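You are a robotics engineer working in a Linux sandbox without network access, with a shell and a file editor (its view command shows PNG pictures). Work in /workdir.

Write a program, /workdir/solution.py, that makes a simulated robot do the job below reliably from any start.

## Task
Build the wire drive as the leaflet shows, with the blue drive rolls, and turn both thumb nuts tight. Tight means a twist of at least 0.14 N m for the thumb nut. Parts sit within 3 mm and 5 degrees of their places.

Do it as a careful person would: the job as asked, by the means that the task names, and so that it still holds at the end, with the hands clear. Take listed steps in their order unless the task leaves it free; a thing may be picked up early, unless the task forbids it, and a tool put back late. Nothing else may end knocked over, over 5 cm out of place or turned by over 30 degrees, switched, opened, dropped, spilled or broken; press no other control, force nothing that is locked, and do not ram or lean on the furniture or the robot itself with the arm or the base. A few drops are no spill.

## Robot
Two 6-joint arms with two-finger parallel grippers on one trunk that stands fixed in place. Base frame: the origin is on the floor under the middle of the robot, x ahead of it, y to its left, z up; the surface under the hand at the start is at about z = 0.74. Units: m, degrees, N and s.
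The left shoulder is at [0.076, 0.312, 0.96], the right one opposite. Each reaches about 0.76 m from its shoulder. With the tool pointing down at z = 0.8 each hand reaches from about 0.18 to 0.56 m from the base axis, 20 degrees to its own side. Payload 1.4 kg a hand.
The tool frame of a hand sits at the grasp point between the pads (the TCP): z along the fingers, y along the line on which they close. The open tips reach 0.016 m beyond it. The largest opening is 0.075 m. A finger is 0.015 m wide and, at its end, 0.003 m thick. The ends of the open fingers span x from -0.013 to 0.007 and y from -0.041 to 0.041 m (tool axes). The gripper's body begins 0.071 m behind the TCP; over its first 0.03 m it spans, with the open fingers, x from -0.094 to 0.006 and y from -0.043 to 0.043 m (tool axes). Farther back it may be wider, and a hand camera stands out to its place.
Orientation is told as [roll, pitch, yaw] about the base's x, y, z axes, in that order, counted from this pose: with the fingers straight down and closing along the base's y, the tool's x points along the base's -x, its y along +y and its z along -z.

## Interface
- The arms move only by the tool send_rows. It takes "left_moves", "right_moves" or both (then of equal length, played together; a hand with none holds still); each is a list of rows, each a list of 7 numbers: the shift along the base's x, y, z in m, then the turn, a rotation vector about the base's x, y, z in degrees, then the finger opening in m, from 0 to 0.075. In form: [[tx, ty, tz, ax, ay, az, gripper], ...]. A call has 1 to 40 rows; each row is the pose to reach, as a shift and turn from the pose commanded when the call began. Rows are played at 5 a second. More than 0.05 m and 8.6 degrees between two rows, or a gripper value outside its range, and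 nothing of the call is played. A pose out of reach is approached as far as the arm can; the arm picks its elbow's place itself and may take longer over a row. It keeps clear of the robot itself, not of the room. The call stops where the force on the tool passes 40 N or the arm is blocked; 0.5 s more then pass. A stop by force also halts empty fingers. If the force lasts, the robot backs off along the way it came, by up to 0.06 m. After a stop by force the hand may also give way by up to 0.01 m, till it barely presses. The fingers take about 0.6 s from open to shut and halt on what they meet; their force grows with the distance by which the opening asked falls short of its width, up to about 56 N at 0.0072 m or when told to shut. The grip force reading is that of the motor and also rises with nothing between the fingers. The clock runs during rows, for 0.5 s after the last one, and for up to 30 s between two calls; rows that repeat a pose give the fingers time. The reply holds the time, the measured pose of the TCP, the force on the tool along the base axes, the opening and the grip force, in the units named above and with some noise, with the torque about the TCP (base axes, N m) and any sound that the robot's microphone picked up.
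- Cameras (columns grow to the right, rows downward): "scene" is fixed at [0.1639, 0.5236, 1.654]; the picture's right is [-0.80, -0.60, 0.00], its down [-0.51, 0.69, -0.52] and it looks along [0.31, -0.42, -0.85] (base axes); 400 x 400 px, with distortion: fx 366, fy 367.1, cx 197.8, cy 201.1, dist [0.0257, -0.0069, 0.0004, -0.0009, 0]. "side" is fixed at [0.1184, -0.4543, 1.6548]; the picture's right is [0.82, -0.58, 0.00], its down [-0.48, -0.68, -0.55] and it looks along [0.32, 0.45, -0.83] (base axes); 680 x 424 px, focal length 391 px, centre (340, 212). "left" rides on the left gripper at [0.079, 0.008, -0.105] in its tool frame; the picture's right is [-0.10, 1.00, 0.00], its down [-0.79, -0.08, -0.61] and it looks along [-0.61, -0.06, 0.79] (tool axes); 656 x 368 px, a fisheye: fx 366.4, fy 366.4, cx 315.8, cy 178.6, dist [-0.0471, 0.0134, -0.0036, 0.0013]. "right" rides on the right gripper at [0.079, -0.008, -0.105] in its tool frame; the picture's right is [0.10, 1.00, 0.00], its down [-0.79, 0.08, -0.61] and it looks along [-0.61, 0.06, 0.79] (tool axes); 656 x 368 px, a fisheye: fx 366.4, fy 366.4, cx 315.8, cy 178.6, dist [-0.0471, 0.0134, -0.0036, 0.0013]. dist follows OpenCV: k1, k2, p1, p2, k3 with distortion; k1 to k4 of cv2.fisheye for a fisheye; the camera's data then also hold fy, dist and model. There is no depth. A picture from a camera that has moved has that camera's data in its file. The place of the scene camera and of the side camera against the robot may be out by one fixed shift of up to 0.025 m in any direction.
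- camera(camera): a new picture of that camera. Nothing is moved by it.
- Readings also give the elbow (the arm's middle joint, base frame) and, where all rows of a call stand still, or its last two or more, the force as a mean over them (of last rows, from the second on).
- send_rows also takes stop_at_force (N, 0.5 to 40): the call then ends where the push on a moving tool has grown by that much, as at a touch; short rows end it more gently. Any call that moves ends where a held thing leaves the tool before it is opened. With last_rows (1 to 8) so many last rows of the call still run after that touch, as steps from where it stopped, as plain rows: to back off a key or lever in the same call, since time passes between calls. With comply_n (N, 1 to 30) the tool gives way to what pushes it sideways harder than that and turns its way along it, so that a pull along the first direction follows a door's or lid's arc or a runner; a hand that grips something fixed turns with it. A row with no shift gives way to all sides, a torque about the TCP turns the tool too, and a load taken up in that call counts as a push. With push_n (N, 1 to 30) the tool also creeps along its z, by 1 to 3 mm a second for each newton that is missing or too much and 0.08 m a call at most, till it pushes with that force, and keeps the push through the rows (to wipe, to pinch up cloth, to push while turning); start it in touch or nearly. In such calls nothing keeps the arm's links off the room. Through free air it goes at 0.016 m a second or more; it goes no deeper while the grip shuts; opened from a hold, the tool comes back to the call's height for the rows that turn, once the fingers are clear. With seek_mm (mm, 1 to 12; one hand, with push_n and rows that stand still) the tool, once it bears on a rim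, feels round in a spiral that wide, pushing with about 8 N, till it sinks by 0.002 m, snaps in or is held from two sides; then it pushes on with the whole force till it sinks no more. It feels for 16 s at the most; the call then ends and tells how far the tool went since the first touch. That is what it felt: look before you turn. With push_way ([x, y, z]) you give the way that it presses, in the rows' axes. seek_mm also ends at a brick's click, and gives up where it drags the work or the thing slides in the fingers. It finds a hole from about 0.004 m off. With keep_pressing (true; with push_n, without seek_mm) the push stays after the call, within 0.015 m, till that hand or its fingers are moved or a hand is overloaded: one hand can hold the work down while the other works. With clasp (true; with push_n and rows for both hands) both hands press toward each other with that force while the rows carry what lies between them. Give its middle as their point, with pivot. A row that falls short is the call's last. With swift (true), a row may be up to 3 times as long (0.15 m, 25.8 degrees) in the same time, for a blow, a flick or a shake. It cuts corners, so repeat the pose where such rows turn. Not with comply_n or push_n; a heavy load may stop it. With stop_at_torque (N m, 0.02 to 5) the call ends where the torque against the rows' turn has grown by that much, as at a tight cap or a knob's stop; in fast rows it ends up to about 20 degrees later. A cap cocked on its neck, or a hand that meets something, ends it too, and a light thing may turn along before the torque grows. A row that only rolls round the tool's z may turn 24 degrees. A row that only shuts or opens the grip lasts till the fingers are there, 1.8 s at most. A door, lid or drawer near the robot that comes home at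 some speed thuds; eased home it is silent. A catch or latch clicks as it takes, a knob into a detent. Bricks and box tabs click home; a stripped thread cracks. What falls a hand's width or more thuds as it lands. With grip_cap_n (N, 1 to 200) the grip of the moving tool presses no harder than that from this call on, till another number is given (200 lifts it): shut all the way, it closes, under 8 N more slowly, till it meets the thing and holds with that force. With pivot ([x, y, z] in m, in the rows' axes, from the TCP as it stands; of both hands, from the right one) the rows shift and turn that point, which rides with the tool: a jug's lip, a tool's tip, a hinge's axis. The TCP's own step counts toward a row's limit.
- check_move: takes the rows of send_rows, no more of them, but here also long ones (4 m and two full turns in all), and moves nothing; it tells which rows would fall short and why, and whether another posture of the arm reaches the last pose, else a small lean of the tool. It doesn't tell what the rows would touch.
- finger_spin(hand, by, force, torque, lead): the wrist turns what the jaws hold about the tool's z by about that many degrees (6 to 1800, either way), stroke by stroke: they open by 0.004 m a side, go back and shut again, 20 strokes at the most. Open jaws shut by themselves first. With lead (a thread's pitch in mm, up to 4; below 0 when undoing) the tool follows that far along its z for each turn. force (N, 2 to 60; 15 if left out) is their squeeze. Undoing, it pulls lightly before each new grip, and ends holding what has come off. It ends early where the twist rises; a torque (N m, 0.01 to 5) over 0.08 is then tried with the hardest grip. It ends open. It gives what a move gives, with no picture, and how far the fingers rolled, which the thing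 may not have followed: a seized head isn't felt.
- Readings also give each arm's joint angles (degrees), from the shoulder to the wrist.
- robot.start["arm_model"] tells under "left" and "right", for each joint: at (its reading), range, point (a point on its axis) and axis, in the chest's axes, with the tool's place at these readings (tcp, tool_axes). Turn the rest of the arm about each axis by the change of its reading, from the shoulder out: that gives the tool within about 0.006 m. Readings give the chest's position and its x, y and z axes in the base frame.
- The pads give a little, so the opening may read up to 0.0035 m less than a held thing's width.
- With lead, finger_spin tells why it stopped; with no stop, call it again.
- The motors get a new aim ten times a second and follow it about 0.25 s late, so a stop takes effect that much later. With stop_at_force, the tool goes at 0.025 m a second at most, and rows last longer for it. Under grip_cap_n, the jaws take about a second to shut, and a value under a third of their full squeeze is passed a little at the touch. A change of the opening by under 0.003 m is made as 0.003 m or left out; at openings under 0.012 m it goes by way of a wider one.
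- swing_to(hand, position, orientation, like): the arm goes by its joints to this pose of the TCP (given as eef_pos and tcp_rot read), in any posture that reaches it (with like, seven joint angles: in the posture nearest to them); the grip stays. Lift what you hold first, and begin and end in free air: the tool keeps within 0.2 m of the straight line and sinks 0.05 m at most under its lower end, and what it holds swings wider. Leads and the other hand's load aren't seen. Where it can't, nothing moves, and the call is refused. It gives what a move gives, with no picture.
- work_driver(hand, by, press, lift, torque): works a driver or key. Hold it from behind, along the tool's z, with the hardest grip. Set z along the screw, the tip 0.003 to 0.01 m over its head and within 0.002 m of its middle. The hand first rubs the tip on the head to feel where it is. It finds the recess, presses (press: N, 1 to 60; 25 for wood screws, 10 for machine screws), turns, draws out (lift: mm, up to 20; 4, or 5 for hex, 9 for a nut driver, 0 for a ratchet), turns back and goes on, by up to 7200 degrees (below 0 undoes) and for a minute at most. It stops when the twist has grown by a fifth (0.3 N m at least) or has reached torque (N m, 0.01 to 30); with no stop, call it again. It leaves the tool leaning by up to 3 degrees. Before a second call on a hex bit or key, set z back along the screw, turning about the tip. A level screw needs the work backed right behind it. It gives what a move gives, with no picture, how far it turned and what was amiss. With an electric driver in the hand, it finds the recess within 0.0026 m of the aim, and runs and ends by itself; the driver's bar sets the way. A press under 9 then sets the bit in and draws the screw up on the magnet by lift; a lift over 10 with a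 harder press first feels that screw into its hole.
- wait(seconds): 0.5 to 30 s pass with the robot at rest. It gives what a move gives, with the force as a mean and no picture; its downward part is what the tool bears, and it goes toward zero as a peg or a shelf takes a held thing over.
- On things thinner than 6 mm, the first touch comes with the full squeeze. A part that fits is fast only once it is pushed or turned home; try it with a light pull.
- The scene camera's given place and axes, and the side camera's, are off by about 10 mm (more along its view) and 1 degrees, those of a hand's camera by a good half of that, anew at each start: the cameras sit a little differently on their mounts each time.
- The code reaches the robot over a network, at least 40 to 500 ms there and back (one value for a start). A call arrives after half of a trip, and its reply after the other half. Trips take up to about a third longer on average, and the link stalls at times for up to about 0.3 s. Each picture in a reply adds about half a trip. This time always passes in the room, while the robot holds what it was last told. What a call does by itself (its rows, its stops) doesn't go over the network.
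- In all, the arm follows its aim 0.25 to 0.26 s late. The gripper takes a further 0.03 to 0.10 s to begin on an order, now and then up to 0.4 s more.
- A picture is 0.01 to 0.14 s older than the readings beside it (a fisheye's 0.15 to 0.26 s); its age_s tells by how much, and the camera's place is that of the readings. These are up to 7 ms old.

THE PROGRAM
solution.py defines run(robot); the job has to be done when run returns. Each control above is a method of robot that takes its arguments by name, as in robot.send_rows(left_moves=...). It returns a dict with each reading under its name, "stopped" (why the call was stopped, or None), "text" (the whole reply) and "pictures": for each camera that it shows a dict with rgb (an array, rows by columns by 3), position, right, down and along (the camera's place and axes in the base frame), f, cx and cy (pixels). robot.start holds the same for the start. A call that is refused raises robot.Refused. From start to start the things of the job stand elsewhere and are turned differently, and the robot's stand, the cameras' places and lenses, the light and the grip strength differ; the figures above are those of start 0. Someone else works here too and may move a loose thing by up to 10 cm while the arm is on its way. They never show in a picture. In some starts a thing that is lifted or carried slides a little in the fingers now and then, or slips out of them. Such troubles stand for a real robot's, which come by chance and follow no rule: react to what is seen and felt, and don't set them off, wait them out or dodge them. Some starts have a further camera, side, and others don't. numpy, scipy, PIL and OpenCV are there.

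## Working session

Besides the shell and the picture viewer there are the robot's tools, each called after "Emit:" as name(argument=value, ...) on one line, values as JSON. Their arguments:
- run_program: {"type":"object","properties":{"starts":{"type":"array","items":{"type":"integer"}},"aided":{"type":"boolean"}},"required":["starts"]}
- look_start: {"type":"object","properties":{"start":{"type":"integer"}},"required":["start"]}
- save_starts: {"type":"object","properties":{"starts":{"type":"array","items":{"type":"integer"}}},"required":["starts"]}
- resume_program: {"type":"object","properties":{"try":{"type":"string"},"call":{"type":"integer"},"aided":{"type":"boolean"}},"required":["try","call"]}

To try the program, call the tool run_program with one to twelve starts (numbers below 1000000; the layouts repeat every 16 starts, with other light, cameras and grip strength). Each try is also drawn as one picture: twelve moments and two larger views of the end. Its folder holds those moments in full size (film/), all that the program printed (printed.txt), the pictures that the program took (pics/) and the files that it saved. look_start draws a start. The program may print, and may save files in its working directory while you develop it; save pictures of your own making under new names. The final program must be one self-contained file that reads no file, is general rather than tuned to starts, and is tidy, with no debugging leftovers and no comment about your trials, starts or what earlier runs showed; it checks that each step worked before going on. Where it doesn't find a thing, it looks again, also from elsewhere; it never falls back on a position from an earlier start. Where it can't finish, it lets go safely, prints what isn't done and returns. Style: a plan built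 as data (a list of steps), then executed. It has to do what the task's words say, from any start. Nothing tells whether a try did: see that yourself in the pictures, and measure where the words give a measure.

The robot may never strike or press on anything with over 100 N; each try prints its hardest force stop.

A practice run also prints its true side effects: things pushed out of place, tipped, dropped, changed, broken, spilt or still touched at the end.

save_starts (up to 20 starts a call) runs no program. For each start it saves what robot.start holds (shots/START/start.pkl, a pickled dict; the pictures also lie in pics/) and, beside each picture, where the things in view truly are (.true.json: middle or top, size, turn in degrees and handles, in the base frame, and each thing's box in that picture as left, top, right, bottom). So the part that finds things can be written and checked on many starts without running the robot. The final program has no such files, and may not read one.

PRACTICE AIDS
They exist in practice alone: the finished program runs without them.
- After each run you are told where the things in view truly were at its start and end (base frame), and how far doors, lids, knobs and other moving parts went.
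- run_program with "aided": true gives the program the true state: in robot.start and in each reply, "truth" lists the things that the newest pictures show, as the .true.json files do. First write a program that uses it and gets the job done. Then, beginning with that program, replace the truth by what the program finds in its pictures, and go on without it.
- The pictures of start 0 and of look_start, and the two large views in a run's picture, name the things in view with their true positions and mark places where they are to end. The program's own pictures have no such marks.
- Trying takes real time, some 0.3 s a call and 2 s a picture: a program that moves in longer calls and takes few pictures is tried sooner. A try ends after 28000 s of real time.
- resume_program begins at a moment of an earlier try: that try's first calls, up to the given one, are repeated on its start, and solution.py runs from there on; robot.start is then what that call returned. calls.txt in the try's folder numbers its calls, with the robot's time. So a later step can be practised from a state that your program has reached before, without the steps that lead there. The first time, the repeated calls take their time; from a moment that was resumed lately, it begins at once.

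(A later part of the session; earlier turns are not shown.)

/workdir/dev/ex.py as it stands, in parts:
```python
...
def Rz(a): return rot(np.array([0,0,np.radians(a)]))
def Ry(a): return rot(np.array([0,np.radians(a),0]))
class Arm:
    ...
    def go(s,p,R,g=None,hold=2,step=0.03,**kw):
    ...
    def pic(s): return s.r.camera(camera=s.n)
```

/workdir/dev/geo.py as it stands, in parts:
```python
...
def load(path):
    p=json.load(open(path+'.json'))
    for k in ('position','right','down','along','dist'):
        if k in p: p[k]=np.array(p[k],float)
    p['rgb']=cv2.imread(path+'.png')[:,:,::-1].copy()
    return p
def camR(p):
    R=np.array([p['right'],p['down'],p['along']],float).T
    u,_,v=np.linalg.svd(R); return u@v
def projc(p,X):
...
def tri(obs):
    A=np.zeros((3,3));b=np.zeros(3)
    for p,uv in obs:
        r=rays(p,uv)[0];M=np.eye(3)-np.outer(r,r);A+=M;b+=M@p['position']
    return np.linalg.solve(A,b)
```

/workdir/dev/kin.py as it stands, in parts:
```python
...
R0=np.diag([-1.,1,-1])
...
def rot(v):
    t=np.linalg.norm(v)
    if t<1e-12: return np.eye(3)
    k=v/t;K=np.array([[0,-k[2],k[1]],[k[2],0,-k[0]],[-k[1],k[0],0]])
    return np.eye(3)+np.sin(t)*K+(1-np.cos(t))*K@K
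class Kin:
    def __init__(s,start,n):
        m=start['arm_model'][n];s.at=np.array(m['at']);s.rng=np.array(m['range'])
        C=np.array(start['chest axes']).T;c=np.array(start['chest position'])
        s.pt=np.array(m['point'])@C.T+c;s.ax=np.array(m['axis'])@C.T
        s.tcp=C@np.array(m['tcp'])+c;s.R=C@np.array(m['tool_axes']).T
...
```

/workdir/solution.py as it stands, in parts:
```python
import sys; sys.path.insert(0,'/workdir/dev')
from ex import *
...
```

View /workdir/v/a.png

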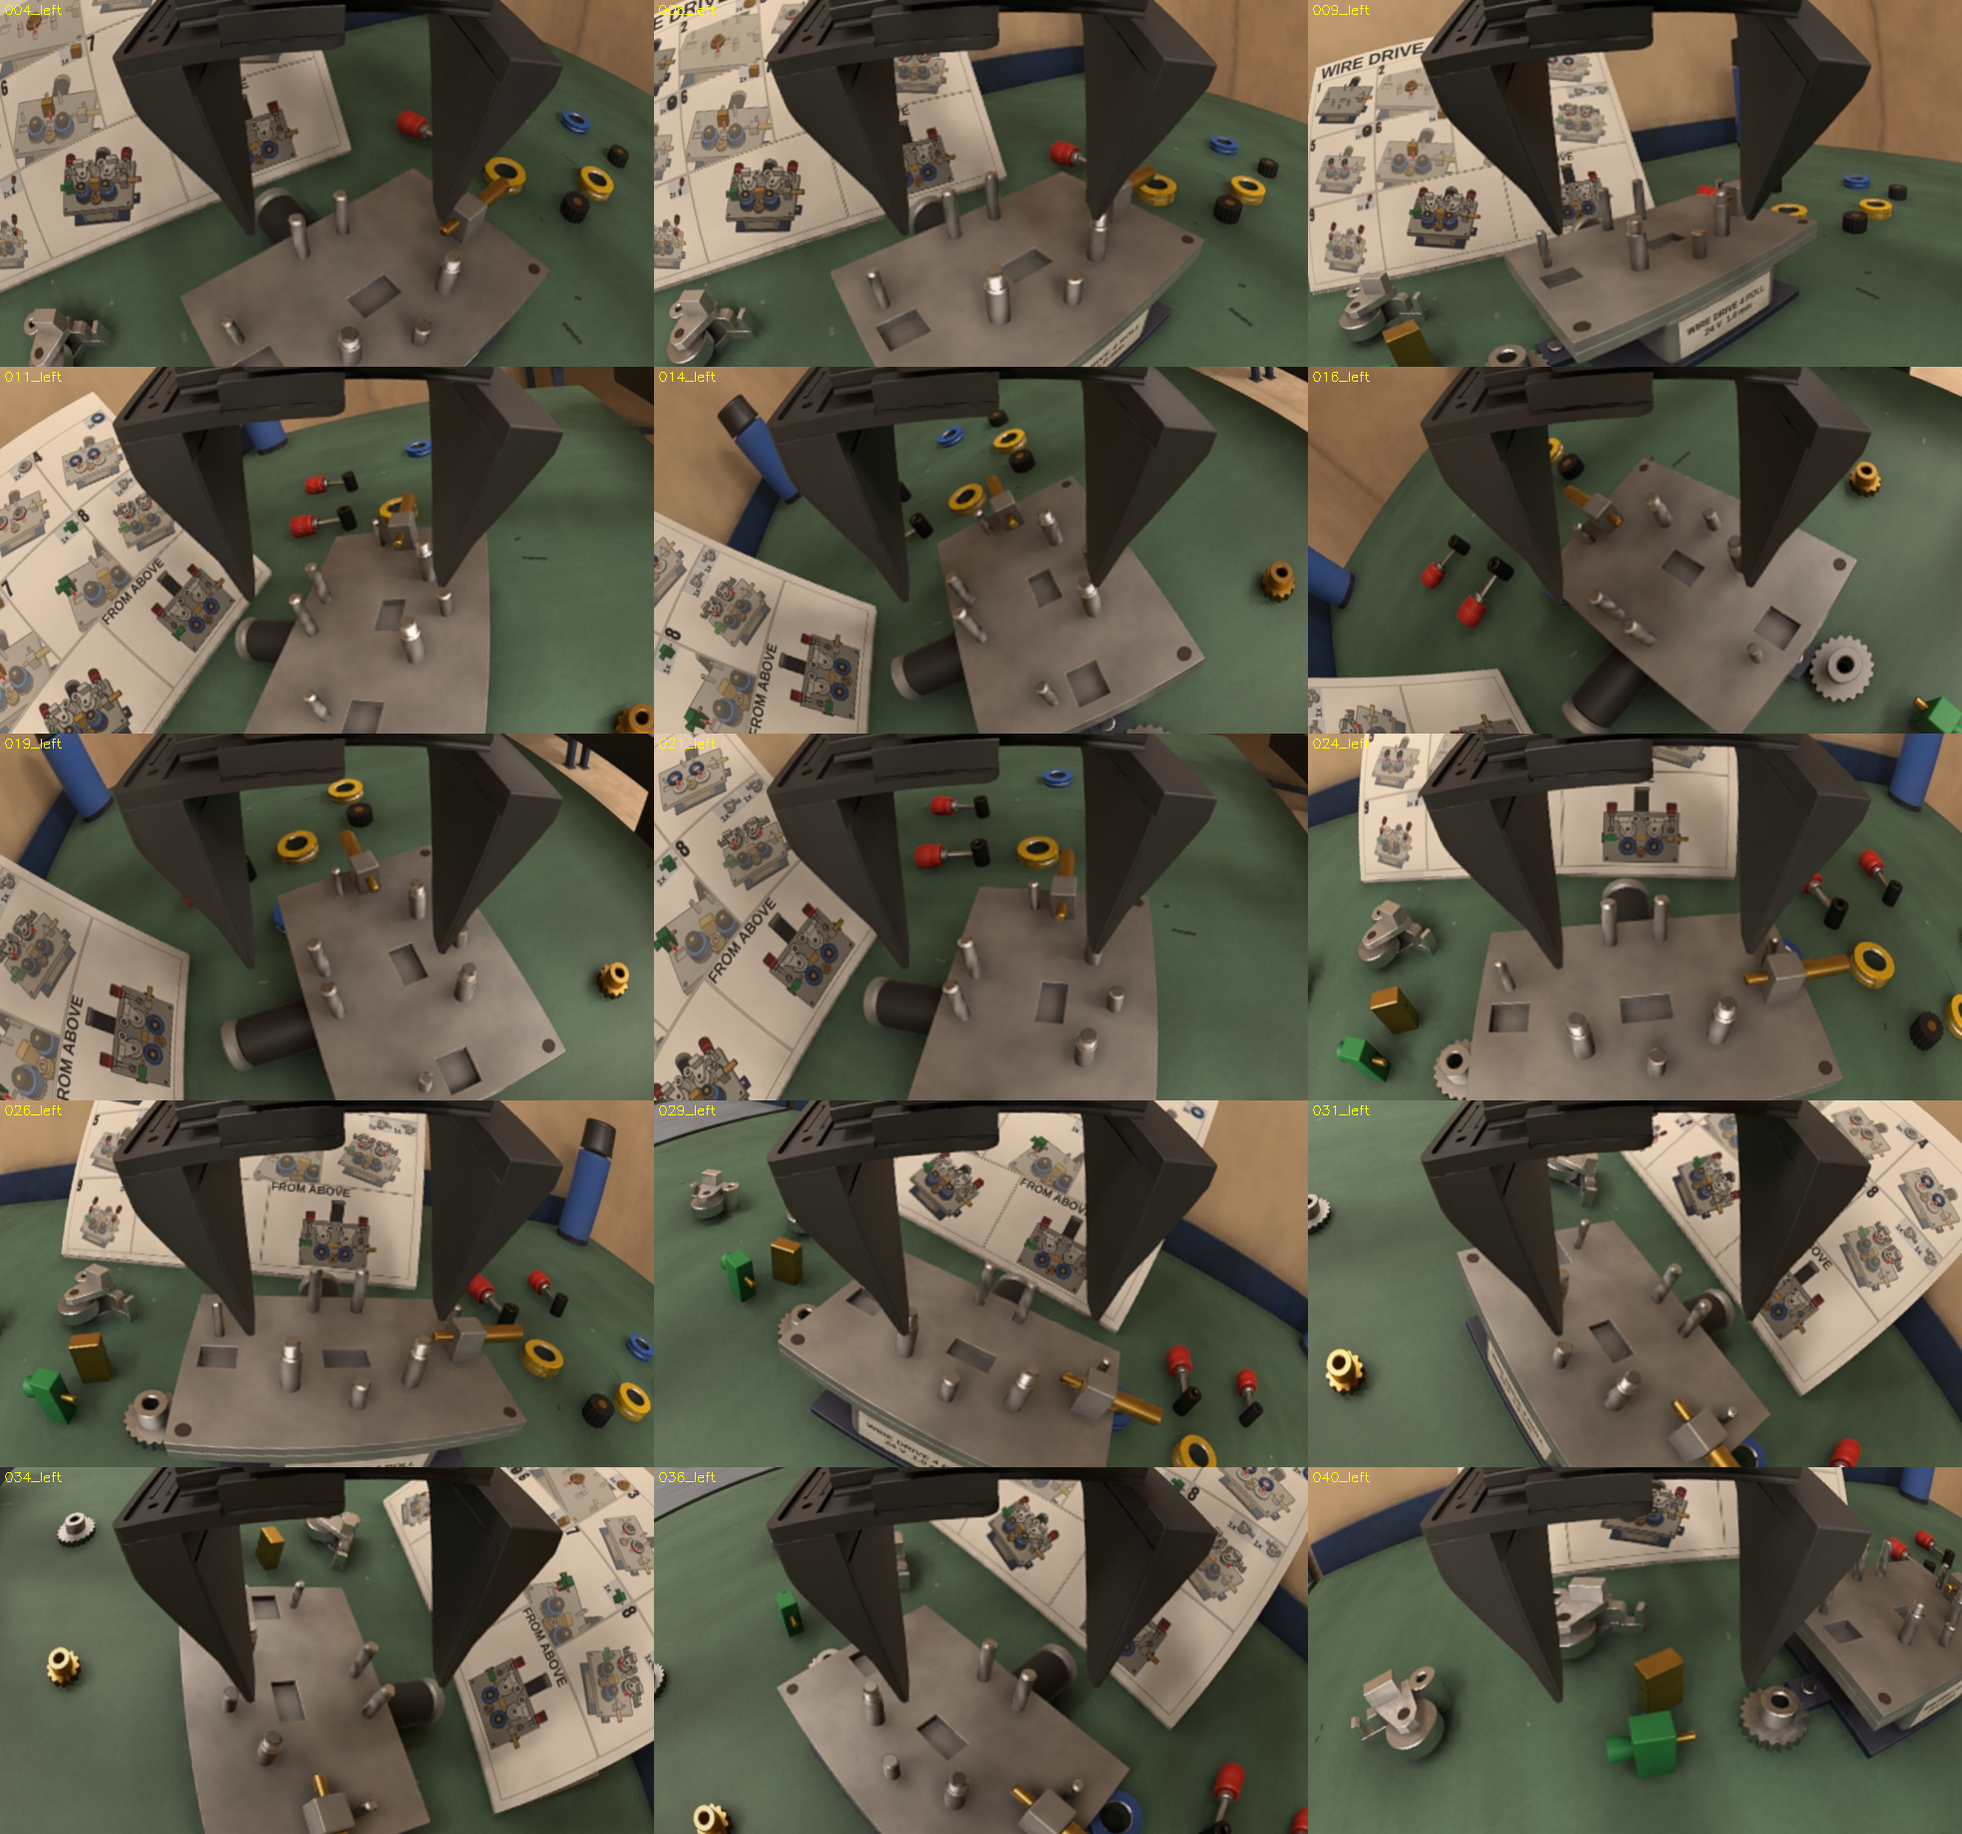

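View /workdir/v/b.png

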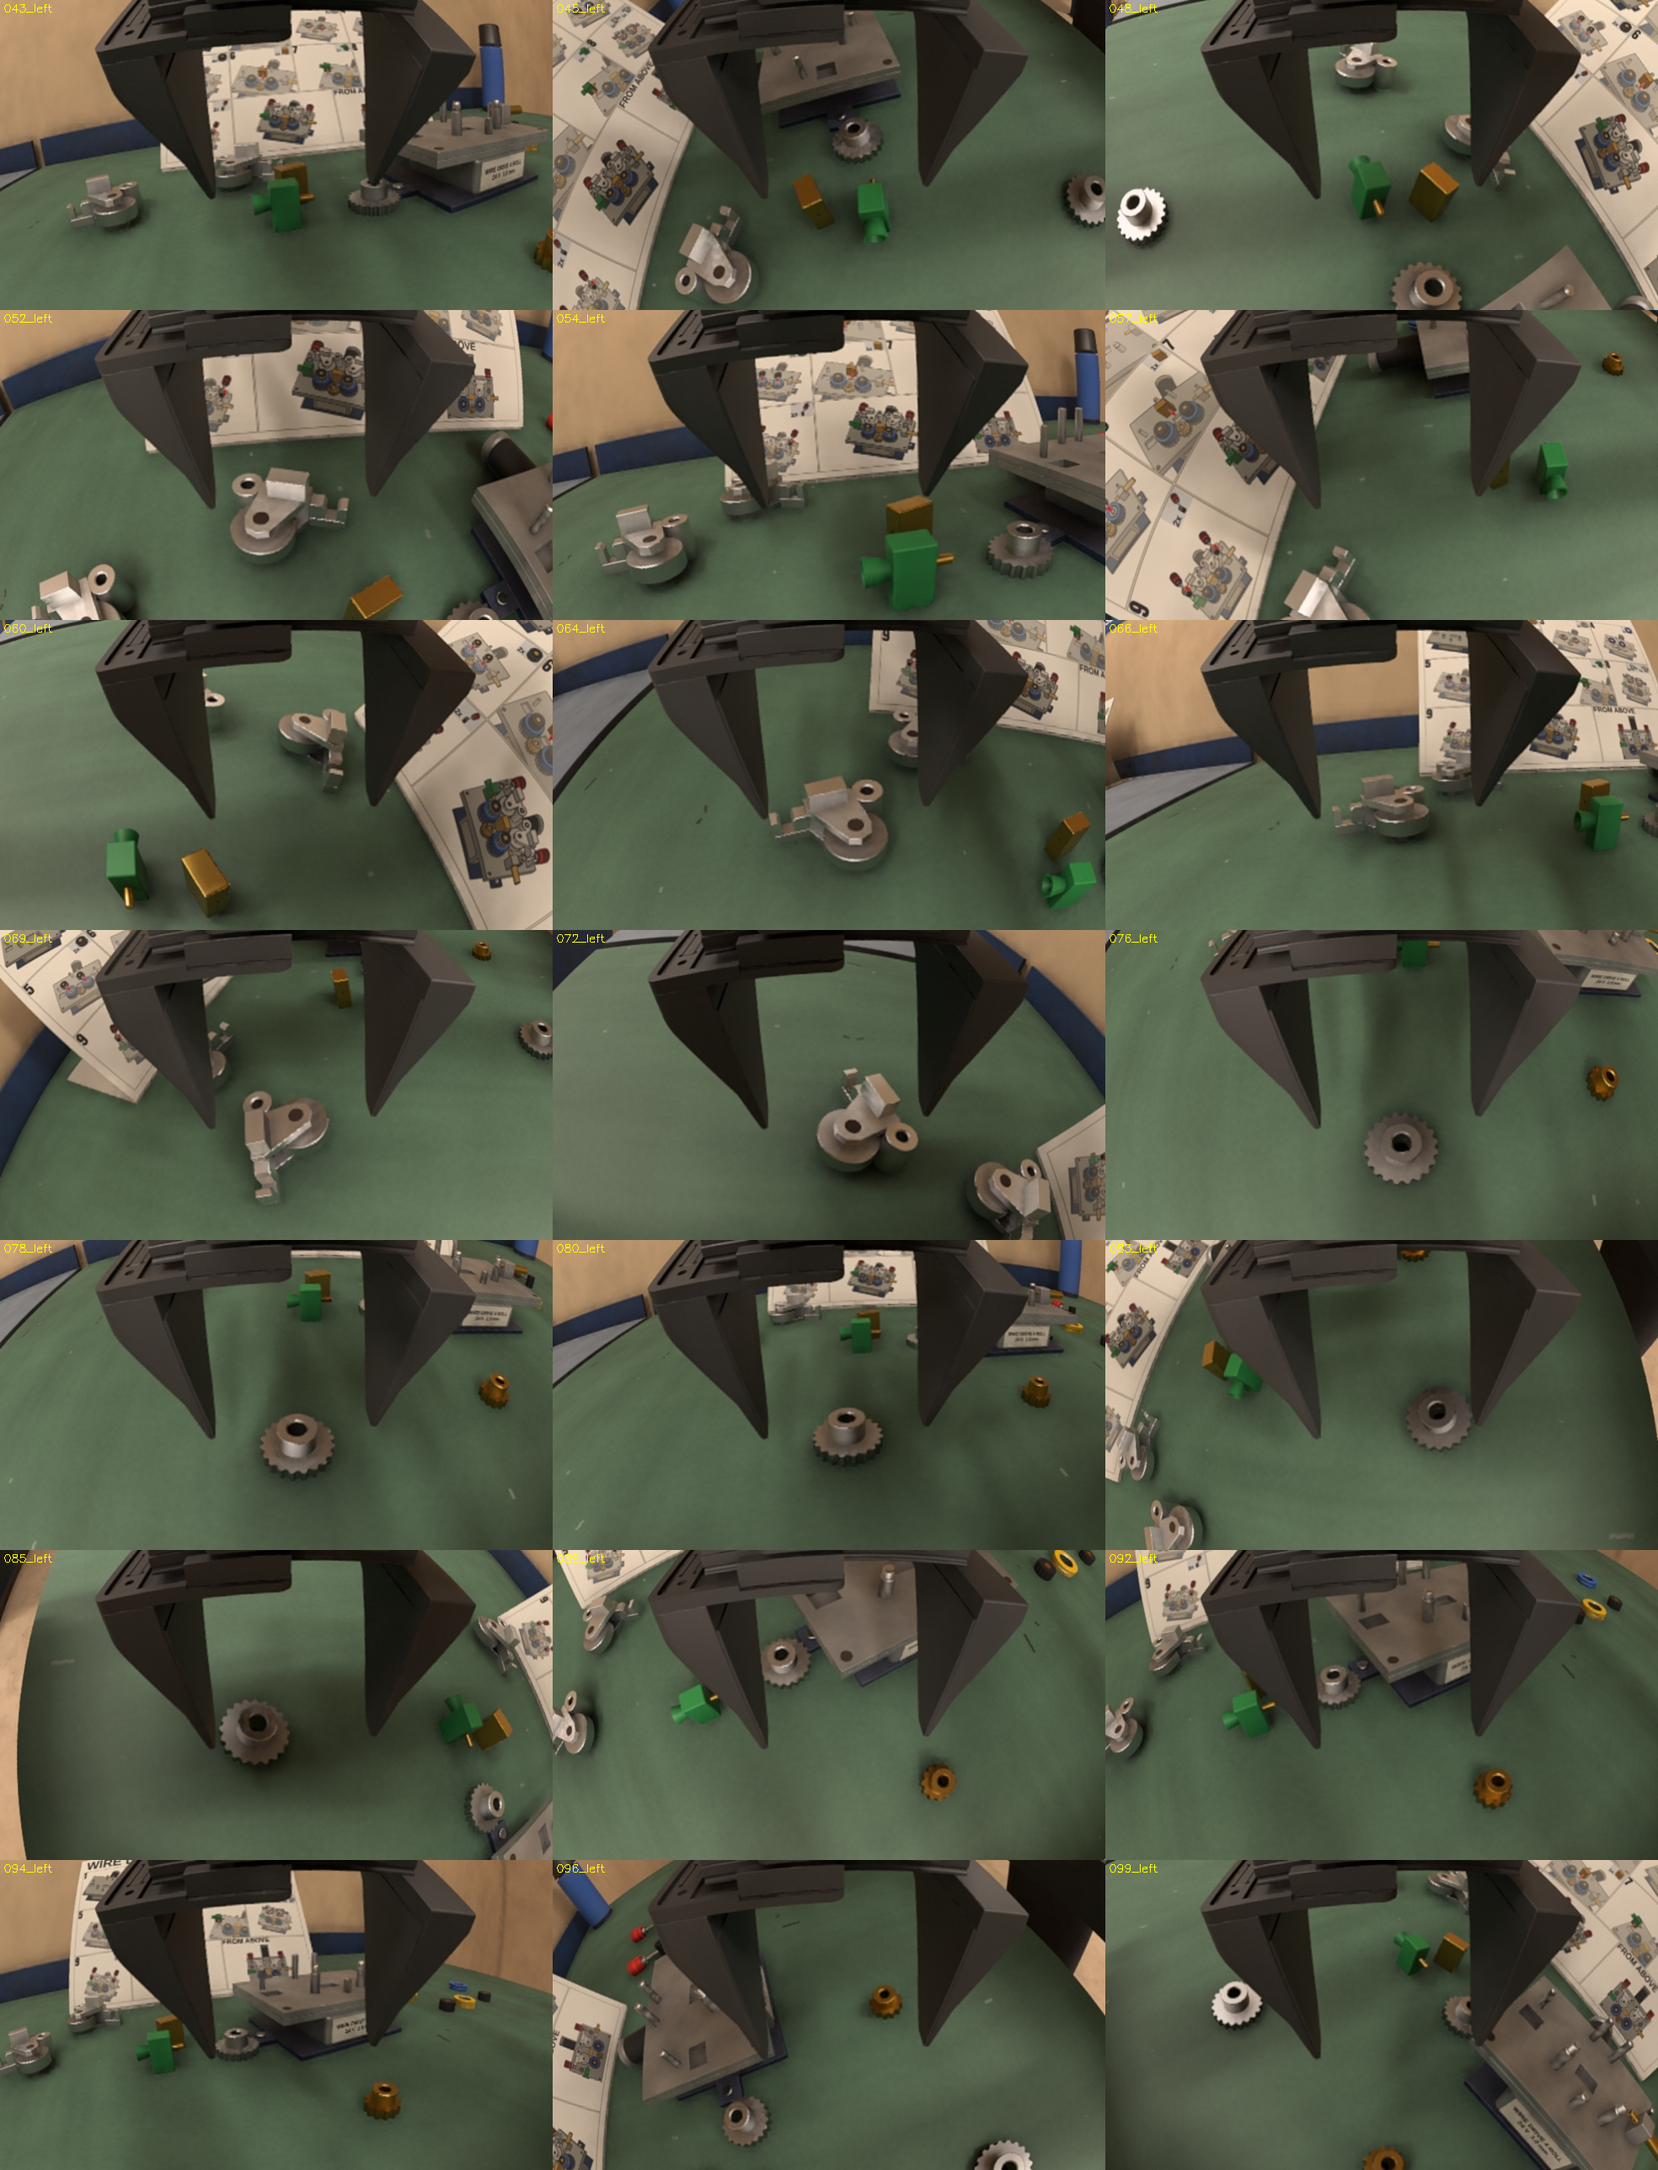

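View /workdir/v/c.png

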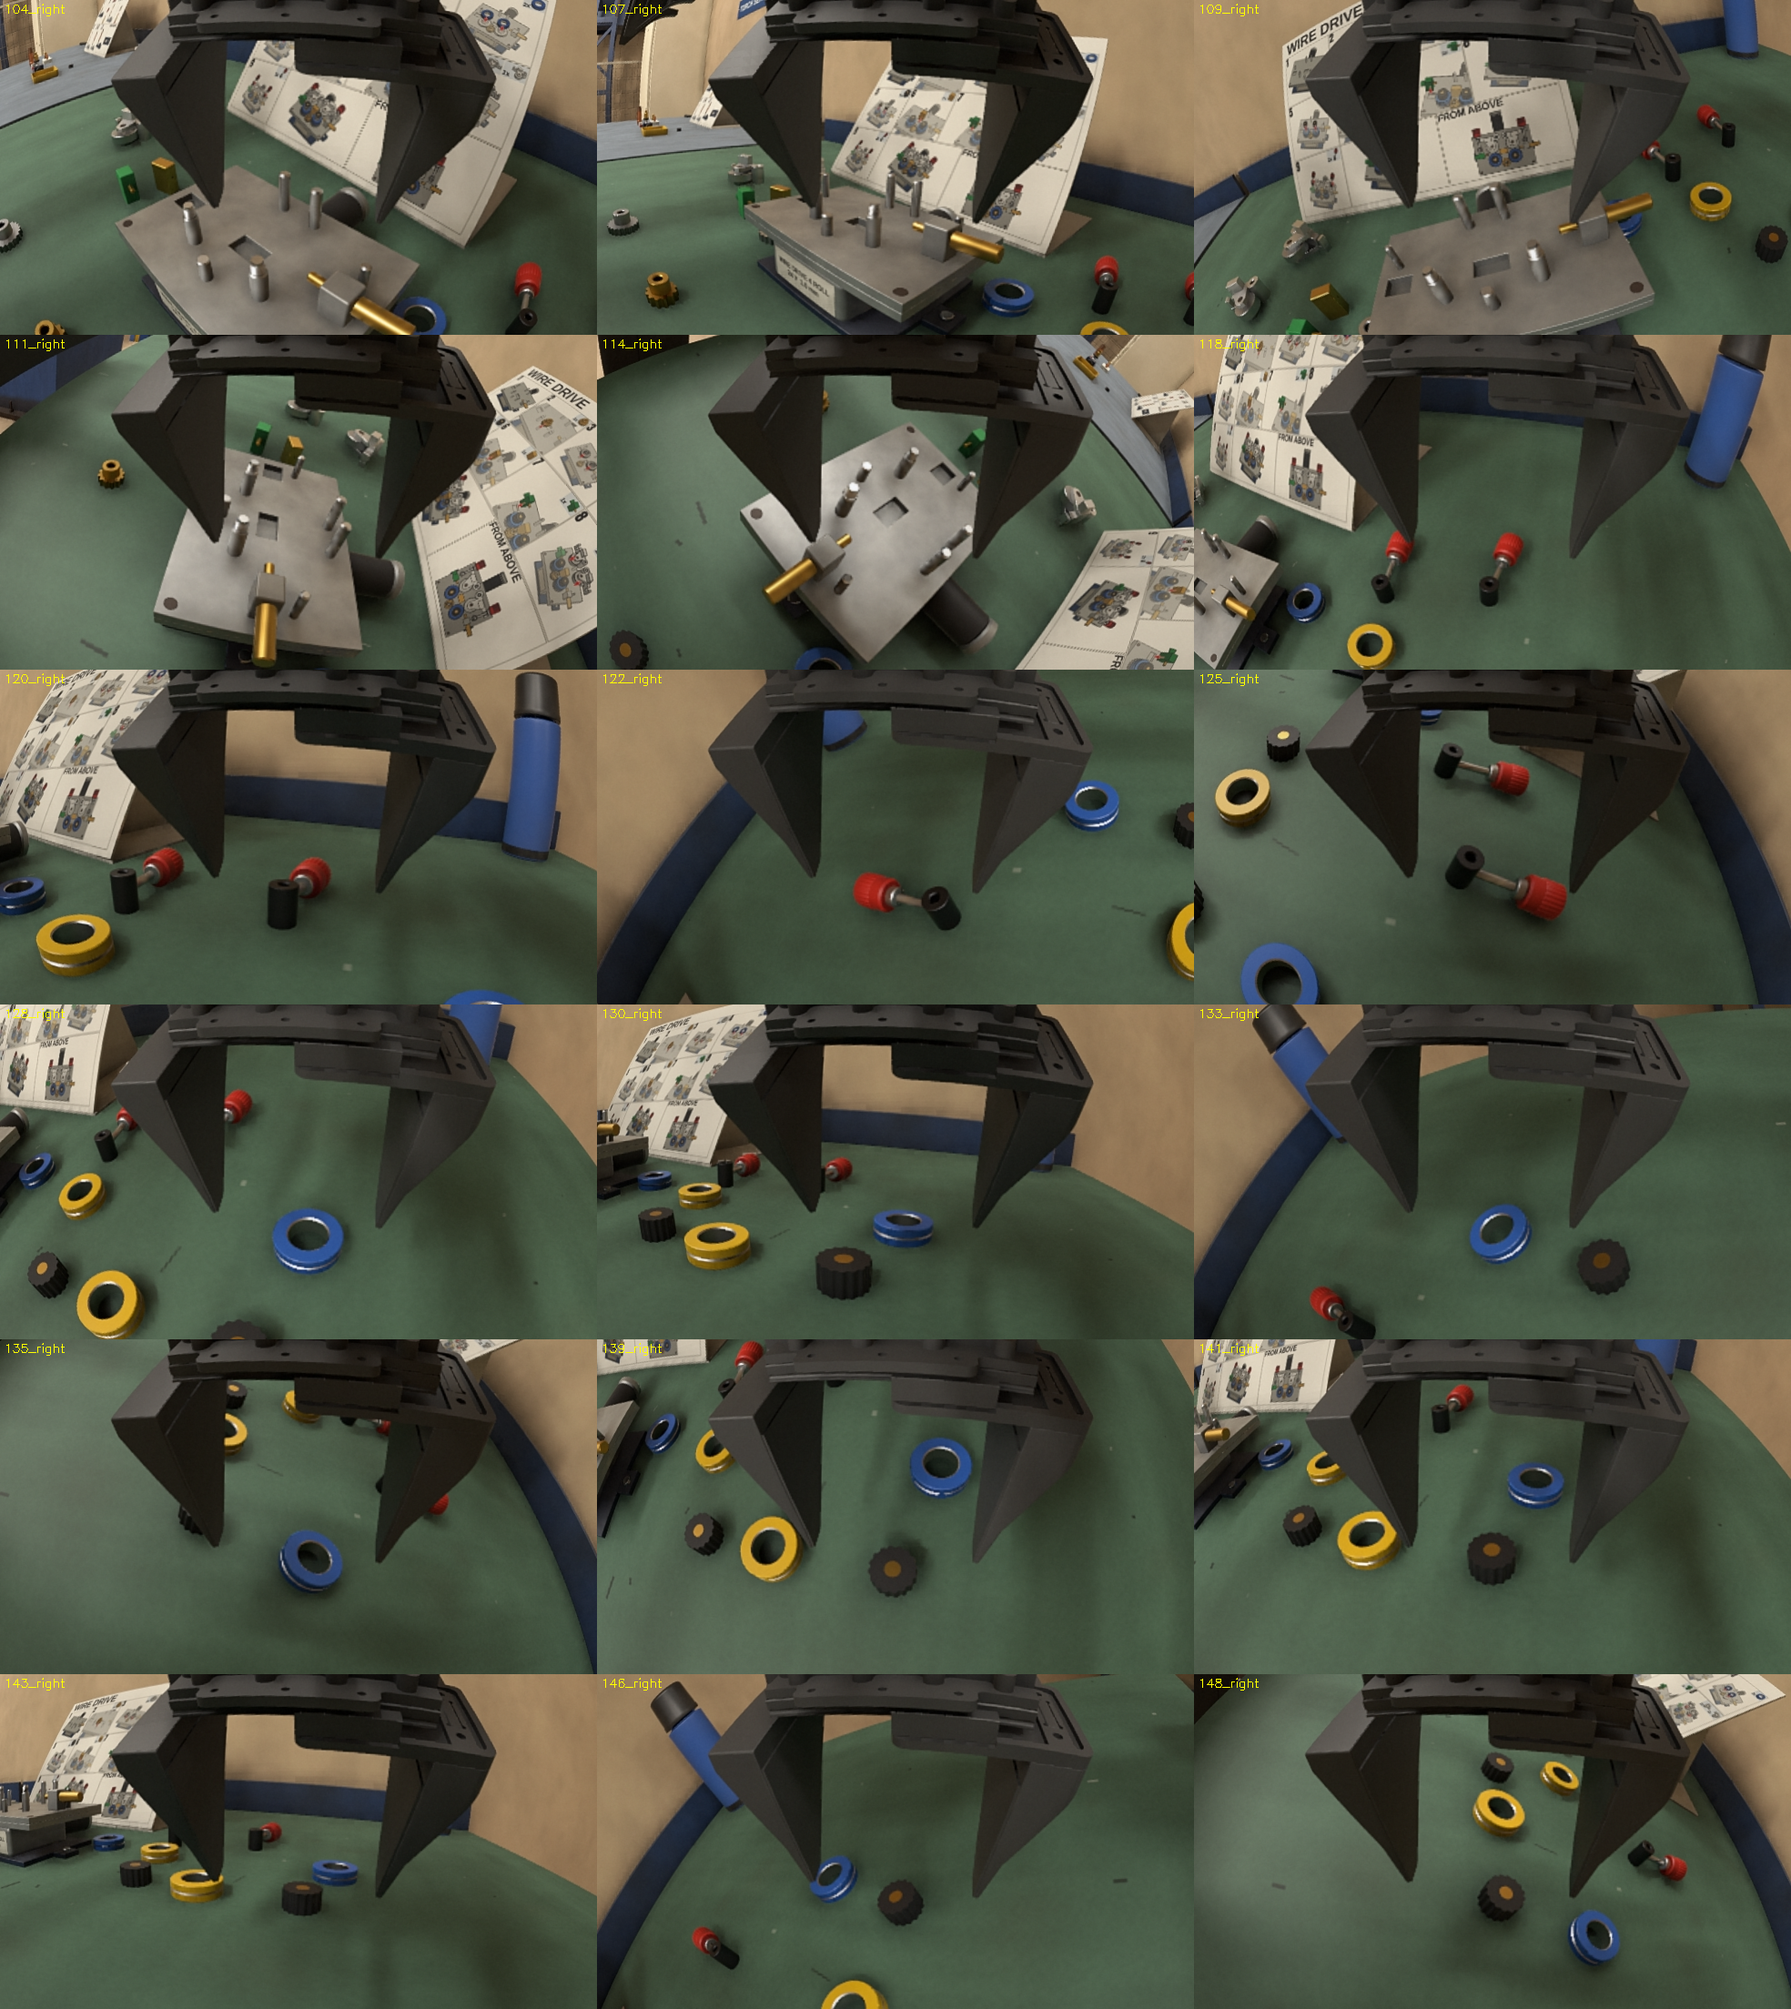

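```bash
cd /workdir; cat > dev/ba0.py <<'E'
import sys; sys.path.insert(0,'/workdir/dev')
from geo import *
from kin import rot
from scipy.optimize import least_squares
np.set_printoptions(precision=1,suppress=True,linewidth=160)
D={24:((1312,736),dict(BL=(1496,936),FR=(1847,1083),sR=(1831,1071),aL=(1614,904),aR=(1666,902),gL=(1582,1022),gR=(1732,1005),sm=(1661,1058),tL=(1504,966),pm=(1651,1012),pi=(1514,1021))),
14:((656,368),dict(FR=(1079,479),FL=(1208,660),BR=(940,547),sR=(1069,486),sL=(1188,656),aR=(954,581),aL=(961,615),gR=(1050,518),gL=(1089,586),tL=(1044,688),pm=(1048,590),pi=(1091,685))),
4:((0,0),dict(BL=(181,297),BR=(415,170),FR=(551,271),sR=(536,270),aL=(297,219),aR=(341,196),gL=(351,334),gR=(455,258),sm=(423,326),tL=(227,320),pm=(374,296))),
16:((1312,368),dict(FR=(1648,461),FL=(1862,561),sR=(1649,469),sL=(1845,566),pm=(1688,570),pi=(1781,630),aR=(1601,599),aL=(1634,628),gR=(1658,505),sm=(1714,514),tL=(1762,661))),
26:((0,1104),dict(BL=(203,1299),FL=(165,1449),FR=(528,1424),sL=(183,1434),sR=(511,1417),pm=(347,1363),pi=(218,1361),aL=(315,1275),aR=(361,1276),gL=(291,1349),gR=(424,1346),sm=(362,1389),tL=(217,1308))),
34:((0,1472),dict(BL=(349,1594),BR=(432,1828),pm=(288,1706),aL=(371,1652),aR=(391,1696),sm=(230,1699),gR=(268,1747),tL=(301,1589),tR=(373,1812))),
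21:((656,736),dict(BR=(983,890),pm=(1054,1006),aR=(969,945),aL=(954,988),sm=(1120,996),gL=(1091,1041),tR=(1036,887))),
36:((656,1472),dict(FL=(779,1694),sL=(794,1694),BR=(1134,1775),pm=(944,1743),aL=(991,1649),aR=(1031,1681),sm=(892,1768),gL=(873,1694),gR=(959,1787),tR=(1082,1791))),
}
P={n:load(f'runs/005_start1/pics/{n:03d}_left') for n in D}
obs={n:{k:(655-(u-o[0]),367-(v-o[1])) for k,(u,v) in d.items()} for n,(o,d) in D.items()}
names=sorted({k for n in obs for k in obs[n]})
X0=np.array([tri([(P[n],obs[n][k]) for n in obs if k in obs[n]]) for k in names])
def res(x):
    X=x[:3*len(names)].reshape(-1,3);c=x[3*len(names):].reshape(-1,6);r=[]
    for i,n in enumerate(obs):
        R=rot(c[i,:3])@camR(P[n]);t=P[n]['position']+c[i,3:]
        r.append((projc(P[n],(X[[names.index(k) for k in obs[n]]]-t)@R)-np.array(list(obs[n].values()))).ravel())
        r.append(c[i,:3]/0.05);r.append(c[i,3:]/0.005)
    return np.concatenate(r)
s=least_squares(res,np.r_[X0.ravel(),np.zeros(6*len(obs))]);print(np.sqrt(np.mean(s.fun**2)))
X=dict(zip(names,s.x[:3*len(names)].reshape(-1,3)));c=s.x[3*len(names):].reshape(-1,6)
for n,ci in zip(obs,c): print(n,np.degrees(ci[:3]),ci[3:]*1000)
o=(X['BL']+X['BR']+X['FL']+X['FR'])/4;ex=X['BR']+X['FR']-X['BL']-X['FL'];ey=X['BR']+X['BL']-X['FR']-X['FL']
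ez=np.cross(ex,ey);ez/=np.linalg.norm(ez);ex/=np.linalg.norm(ex);ey=np.cross(ez,ex);print(o*1000,ex*1000,ez*1000)
for k in names: print(k,(X[k]-o)@np.array([ex,ey,ez]).T*1000)
E
python3 dev/ba0.py
```

```text
0.945970696972125
24 [-0.3 -1.4  0.1] [-4.   2.4 -1.3]
14 [-1.4  1.   0.8] [ 2.3 -0.8  0.6]
4 [-0.9 -1.4  0.7] [-2.9  4.1  0.1]
16 [-0.2  1.3  0.4] [ 1.  -5.9  0.4]
26 [ 0.2 -0.8  0.8] [ 0.  -0.6 -1.7]
34 [0.4 1.9 1.3] [ 3.  -0.1 -0.8]
21 [-1.2  0.5  0.6] [ 2.1 -0.6  2.6]
36 [0.5 0.1 0.9] [-1.4  1.5  0.1]
[503.   44.7 796.6] [  14.8 -998.2   58. ] [ 18.6  58.3 998.1]
BL [-85.3  59.7  -0.6]
BR [84.  58.   0.6]
FL [-82.3 -59.7   0.6]
FR [ 83.6 -58.   -0.6]
aL [-13.1  40.9  29.6]
aR [13.7 41.6 28.6]
gL [-28.7 -22.8  25.9]
gR [ 30.6 -22.1  24.7]
pi [-65.   -3.7   1.5]
pm [ 0.4 -2.7  0.4]
sL [-75.4 -51.7   1.7]
sR [ 77.3 -50.3  -0.3]
sm [  1.  -35.1  14. ]
tL [-67.1  15.5  20.6]
tR [67.6 17.2 20.7]
```

```bash
cd /workdir; cat > solution.py <<'E'
import sys,pickle; sys.path.insert(0,'/workdir/dev')
from ex import *
def run(robot):
    L=Arm(robot,'left');Rr=Arm(robot,'right')
    log=[]
    def rec(tag,A,o): log.append((tag,A.n,A.p.copy(),A.R.copy(),{k:v for k,v in o.items() if k!='pictures'}))
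    if robot.start['left_eef_pos'][1]>0.4 and robot.start['right_eef_pos'][1]<-0.4 and robot.start['right_eef_pos'][2]>1.0:
        Rr.go([0.36,-0.3,0.95],Rz(40)@Ry(-30)@R0)
        Rr.go([0.36,-0.02,0.90],Rz(55)@Ry(-45)@R0)
        for yaw,g in ((-35,0.075),(-35,0.0),(0,0.075),(55,0.075),(55,0.03),(55,0),(-80,0.075),(-120,0.075)):
            L.go([0.40,0.07,0.85],[0,0,yaw],g,hold=5); Rr.pic(); L.pic()
        Rr.go([0.36,-0.15,0.95],Rz(55)@Ry(-48)@R0)
        for yaw in (-120,-35,55):
            L.go([0.42,0.05,0.82],[0,0,yaw],0.075); Rr.pic()
        robot.camera(camera='side')
        for g in (0.05,0.03,0.015,0):
            Rr.go(Rr.p,Rr.R,g,hold=5);Rr.pic()
        Rr.go([0.3,-0.4,0.95],[0,-10,0],0.075)
    P=np.array([0.5,0.05,0.87]);R=Rz(-15)@Ry(-20)@R0
    L.go([0.4,0.2,0.9],R);rec('a',L,L.go(P,R))
    for k in range(3): rec('w',L,robot.wait(seconds=1.0))
    for ax in (2,0,1):
        d=np.eye(3)[ax]*0.002
        for sgn,n in ((1,8),(-1,16),(1,8)):
            for k in range(n): rec('s%d'%ax,L,L.go(L.p+d*sgn,R,hold=0))
    pickle.dump(log,open('log.pkl','wb'))
E
```

```text
(no output)
```

Emit:
run_program(starts=[1,10])

```text
start 1: the program ran to its end; ended at 200 s after 144 calls; force stops 0; side effects: none; picture: runs/006_start1/film.png
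truly, at the start (base frame, m): small gear middle [0.353, 0.11, 0.749], turned -75.0 degrees; large gear middle [0.493, 0.162, 0.75], turned -62.0 degrees; drive roll middle [0.557, -0.055, 0.746], turned -105.0 degrees; left-hand pressure arm middle [0.543, 0.388, 0.761], turned -70.0 degrees; tensioner middle [0.622, -0.127, 0.752], turned -85.0 degrees; large gear middle [0.333, 0.271, 0.75], turned -79.0 degrees; drive roll middle [0.531, -0.315, 0.746], turned -105.0 degrees; right-hand pressure arm middle [0.599, 0.252, 0.761], turned -116.0 degrees; tensioner middle [0.644, -0.227, 0.752], turned -98.0 degrees; middle wire guide middle [0.529, 0.22, 0.757], turned -75.0 degrees; inlet guide middle [0.49, 0.236, 0.757], turned -96.0 degrees; thumb nut middle [0.465, -0.158, 0.747], turned -84.0 degrees; thumb nut middle [0.458, -0.293, 0.747], turned -90.0 degrees; drive roll middle [0.463, -0.215, 0.746], turned -90.0 degrees
truly, at the end (base frame, m): small gear middle [0.353, 0.11, 0.749], turned -75.0 degrees; large gear middle [0.493, 0.162, 0.75], turned -62.0 degrees; drive roll middle [0.557, -0.055, 0.746], turned -105.0 degrees; left-hand pressure arm middle [0.543, 0.388, 0.761], turned -70.0 degrees; tensioner middle [0.622, -0.127, 0.752], turned -85.0 degrees; large gear middle [0.333, 0.271, 0.75], turned -79.0 degrees; drive roll middle [0.531, -0.315, 0.746], turned -105.0 degrees; right-hand pressure arm middle [0.599, 0.252, 0.761], turned -116.0 degrees; tensioner middle [0.644, -0.227, 0.752], turned -98.0 degrees; middle wire guide middle [0.529, 0.22, 0.757], turned -75.0 degrees; inlet guide middle [0.49, 0.236, 0.757], turned -96.0 degrees; thumb nut middle [0.465, -0.158, 0.747], turned -84.0 degrees; thumb nut middle [0.458,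 -0.293, 0.747], turned -90.0 degrees; drive roll middle [0.538, -0.14, 0.746], turned -90.0 degrees; drive roll middle [0.463, -0.215, 0.746], turned -90.0 degrees; leaflet middle [0.784, 0.14, 0.873], turned -98.0 degrees
.06 0.87] [  0. -20. -15.] err [-2.7  3.  -6.5] [-9.9, -16.3, 18.0] None [-0.6, 0.5, -0.7] 174.9
left cmd [0.5   0.058 0.87 ] [  0. -20. -15.] err [-1.   3.3 -4.2] [-10.2, -16.6, 18.0] None [-1.2, 1.2, -0.1] 176.1
left cmd [0.5   0.056 0.87 ] [  0. -20. -15.] err [-0.2  3.3 -2.6] [-10.5, -16.9, 17.9] None [0.2, 1.1, -0.3] 177.3
left cmd [0.5   0.054 0.87 ] [  0. -20. -15.] err [ 0.3  2.8 -1.1] [-10.7, -17.0, 17.9] None [-1.4, 1.2, 0.0] 178.4
left cmd [0.5   0.052 0.87 ] [  0. -20. -15.] err [1.9 1.4 3.3] [-11.2, -17.4, 18.0] None [-2.0, 1.3, 0.4] 179.6
left cmd [0.5  0.05 0.87] [  0. -20. -15.] err [1.5 2.5 3.2] [-11.2, -17.4, 18.0] None [-1.6, 0.9, -0.4] 180.8
left cmd [0.5   0.048 0.87 ] [  0. -20. -15.] err [1.  2.1 3. ] [-11.3, -17.3, 18.0] None [-0.8, 1.4, -0.4] 182.1
left cmd [0.5   0.046 0.87 ] [  0. -20. -15.] err [1.3 1.6 4. ] [-11.3, -17.3, 18.1] None [-4.0, 1.4, -0.5] 183.2
left cmd [0.5   0.044 0.87 ] [  0. -20. -15.] err [0.7 1.8 3.9] [-11.4, -17.2, 18.1] None [-2.6, 1.8, 0.1] 184.3
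left cmd [0.5   0.042 0.87 ] [  0. -20. -15.] err [1.3 1.4 4.4] [-11.4, -17.2, 18.1] None [-0.5, 1.9, -0.2] 185.5
left cmd [0.5  0.04 0.87] [  0. -20. -15.] err [0.6 1.6 3.5] [-11.4, -17.2, 18.0] None [-2.9, 1.6, -0.8] 186.7
left cmd [0.5   0.038 0.87 ] [  0. -20. -15.] err [0.6 1.2 4.2] [-11.5, -17.2, 18.0] None [-2.3, 1.3, -0.8] 187.9
left cmd [0.5   0.036 0.87 ] [  0. -20. -15.] err [1.1 0.9 4.1] [-11.4, -17.2, 18.0] None [-1.6, 1.6, -1.0] 189.1
left cmd [0.5   0.034 0.87 ] [  0. -20. -15.] err [1.1 0.9 3.4] [-11.4, -17.1, 18.0] None [-0.4, 0.5, 0.5] 190.2
left cmd [0.5   0.036 0.87 ] [  0. -20. -15.] err [ 1.4 -0.7  3.8] [-11.4, -17.1, 18.0] None [0.5, 0.3, 0.3] 191.3
left cmd [0.5   0.038 0.87 ] [  0. -20. -15.] err [ 1.6 -1.6  3.5] [-11.4, -17.1, 18.0] None [-0.1, 0.5, 0.6] 192.6
left cmd [0.5  0.04 0.87] [  0. -20. -15.] err [ 0.6 -1.4  1.5] [-11.0, -16.8, 18.1] None [1.2, -1.9, 0.9] 193.8
left cmd [0.5   0.042 0.87 ] [  0. -20. -15.] err [-0.1 -2.7  0.5] [-10.9, -16.7, 18.1] None [0.5, -0.4, 0.0] 194.9
left cmd [0.5   0.044 0.87 ] [  0. -20. -15.] err [-1.2 -2.2 -2.7] [-10.6, -16.4, 18.1] None [0.7, -1.3, -0.3] 196.1
left cmd [0.5   0.046 0.87 ] [  0. -20. -15.] err [-1.5 -2.1 -4.5] [-10.4, -16.3, 18.1] None [0.7, -0.3, -0.7] 197.2
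left cmd [0.5   0.048 0.87 ] [  0. -20. -15.] err [-1.5 -1.5 -6.2] [-10.2, -16.2, 18.1] None [3.0, -2.5, 0.2] 198.4
left cmd [0.5  0.05 0.87] [  0. -20. -15.] err [-2.  -1.2 -7.5] [-10.0, -16.1, 18.1] None [1.2, -0.5, 0.8] 199.5

start 10: the program ran to its end; ended at 110 s after 101 calls; force stops 0; side effects: none; picture: runs/006_start10/film.png
truly, at the start (base frame, m): small gear middle [0.484, 0.229, 0.749], turned -109.0 degrees; large gear middle [0.37, 0.191, 0.75], turned -92.0 degrees; drive roll middle [0.465, -0.148, 0.746], turned -80.0 degrees; left-hand pressure arm middle [0.659, 0.372, 0.761], turned -103.0 degrees; tensioner middle [0.59, -0.04, 0.752], turned -82.0 degrees; large gear middle [0.494, 0.39, 0.75], turned -54.0 degrees; drive roll middle [0.519, -0.316, 0.746], turned -111.0 degrees; right-hand pressure arm middle [0.663, 0.201, 0.761], turned -79.0 degrees; tensioner middle [0.635, -0.166, 0.752], turned -79.0 degrees; middle wire guide middle [0.506, 0.184, 0.757], turned -124.0 degrees; inlet guide middle [0.42, 0.295, 0.757], turned -60.0 degrees; thumb nut middle [0.482, -0.091, 0.747], turned -73.0 degrees; thumb nut middle [0.362, -0.162, 0.747], turned -129.0 degrees; drive roll middle [0.463, -0.215, 0.746], turned -90.0 degrees
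truly, at the end (base frame, m): small gear middle [0.484, 0.229, 0.749], turned -109.0 degrees; large gear middle [0.37, 0.191, 0.75], turned -92.0 degrees; drive roll middle [0.465, -0.148, 0.746], turned -80.0 degrees; left-hand pressure arm middle [0.659, 0.372, 0.761], turned -103.0 degrees; tensioner middle [0.59, -0.04, 0.752], turned -82.0 degrees; large gear middle [0.494, 0.39, 0.75], turned -54.0 degrees; drive roll middle [0.519, -0.316, 0.746], turned -111.0 degrees; right-hand pressure arm middle [0.663, 0.201, 0.761], turned -79.0 degrees; tensioner middle [0.635, -0.166, 0.752], turned -79.0 degrees; middle wire guide middle [0.506, 0.184, 0.757], turned -124.0 degrees; inlet guide middle [0.42, 0.295, 0.757], turned -60.0 degrees; thumb nut middle [0.482, -0.091, 0.747], turned -73.0 degrees; thumb nut middle [0.362, -0.162, 0.747], turned -129.0 degrees; drive roll middle [0.538, -0.14, 0.746], turned -90.0 degrees; drive roll middle [0.463, -0.215, 0.746], turned -90.0 degrees; leaflet middle [0.83, 0.148, 0.873], turned -86.0 degrees
0.7] 86.8
left cmd [0.5  0.06 0.87] [  0. -20. -15.] err [-2.6  2.2 -6.2] [0.4, -19.1, -15.0] None [-1.4, 0.6, -1.3] 87.8
left cmd [0.5   0.058 0.87 ] [  0. -20. -15.] err [-0.5  1.7 -2.9] [0.2, -19.8, -15.1] None [-2.2, 0.9, -0.7] 88.8
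left cmd [0.5   0.056 0.87 ] [  0. -20. -15.] err [1.4 1.8 0.3] [0.1, -20.2, -15.0] None [-1.8, -0.6, -0.4] 89.8
left cmd [0.5   0.054 0.87 ] [  0. -20. -15.] err [1.7 2.8 2.7] [0.0, -20.4, -15.1] None [-1.9, 0.1, -0.3] 90.9
left cmd [0.5   0.052 0.87 ] [  0. -20. -15.] err [2.3 1.4 4.9] [-0.1, -20.6, -15.2] None [-1.7, 1.7, 0.6] 91.9
left cmd [0.5  0.05 0.87] [  0. -20. -15.] err [2.4 1.  4.5] [-0.1, -20.6, -15.2] None [-2.5, 1.6, -0.8] 92.9
left cmd [0.5   0.048 0.87 ] [  0. -20. -15.] err [2.2 1.6 4.7] [-0.2, -20.6, -15.2] None [-1.7, 1.5, 0.0] 93.9
left cmd [0.5   0.046 0.87 ] [  0. -20. -15.] err [2.  0.5 4.7] [-0.3, -20.5, -15.2] None [0.5, 1.1, 0.0] 94.9
left cmd [0.5   0.044 0.87 ] [  0. -20. -15.] err [1.4 0.6 4.5] [-0.3, -20.5, -15.2] None [-1.2, 1.5, -0.5] 95.9
left cmd [0.5   0.042 0.87 ] [  0. -20. -15.] err [1.7 0.9 4.7] [-0.4, -20.6, -15.2] None [-1.7, 1.0, -0.4] 96.9
left cmd [0.5  0.04 0.87] [  0. -20. -15.] err [1.1 1.8 4.2] [-0.4, -20.5, -15.2] None [-2.1, 1.4, -0.4] 98.0
left cmd [0.5   0.038 0.87 ] [  0. -20. -15.] err [1.3 0.8 4.3] [-0.4, -20.5, -15.2] None [-1.8, 2.1, -0.7] 99.0
left cmd [0.5   0.036 0.87 ] [  0. -20. -15.] err [0.9 2.1 4.3] [-0.4, -20.5, -15.2] None [-1.6, 0.8, -1.0] 100.2
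left cmd [0.5   0.034 0.87 ] [  0. -20. -15.] err [1.2 1.9 4.6] [-0.4, -20.5, -15.2] None [-1.1, 0.1, 0.1] 101.3
left cmd [0.5   0.036 0.87 ] [  0. -20. -15.] err [1.4 0.1 4.5] [-0.4, -20.5, -15.2] None [-0.1, 0.5, 0.2] 102.3
left cmd [0.5   0.038 0.87 ] [  0. -20. -15.] err [ 1.2 -1.3  3.8] [-0.3, -20.3, -15.2] None [-0.3, 0.6, 0.5] 103.3
left cmd [0.5  0.04 0.87] [  0. -20. -15.] err [-0.4 -1.   0.6] [-0.2, -19.8, -15.1] None [0.1, -0.4, -0.1] 104.3
left cmd [0.5   0.042 0.87 ] [  0. -20. -15.] err [-0.9 -1.2 -1.5] [-0.1, -19.5, -15.0] None [3.2, -2.1, 0.6] 105.4
left cmd [0.5   0.044 0.87 ] [  0. -20. -15.] err [-2.1 -2.  -3.8] [0.0, -19.2, -15.1] None [0.8, -0.7, 0.4] 106.4
left cmd [0.5   0.046 0.87 ] [  0. -20. -15.] err [-3.3 -1.4 -7.1] [0.2, -18.8, -15.0] None [1.4, -0.2, 0.4] 107.4
left cmd [0.5   0.048 0.87 ] [  0. -20. -15.] err [-3.8 -1.6 -7.2] [0.2, -18.8, -15.0] None [2.6, -2.4, -0.3] 108.4
left cmd [0.5  0.05 0.87] [  0. -20. -15.] err [-3.  -1.1 -7.4] [0.2, -18.8, -14.9] None [1.3, -1.9, 0.0] 109.4
```

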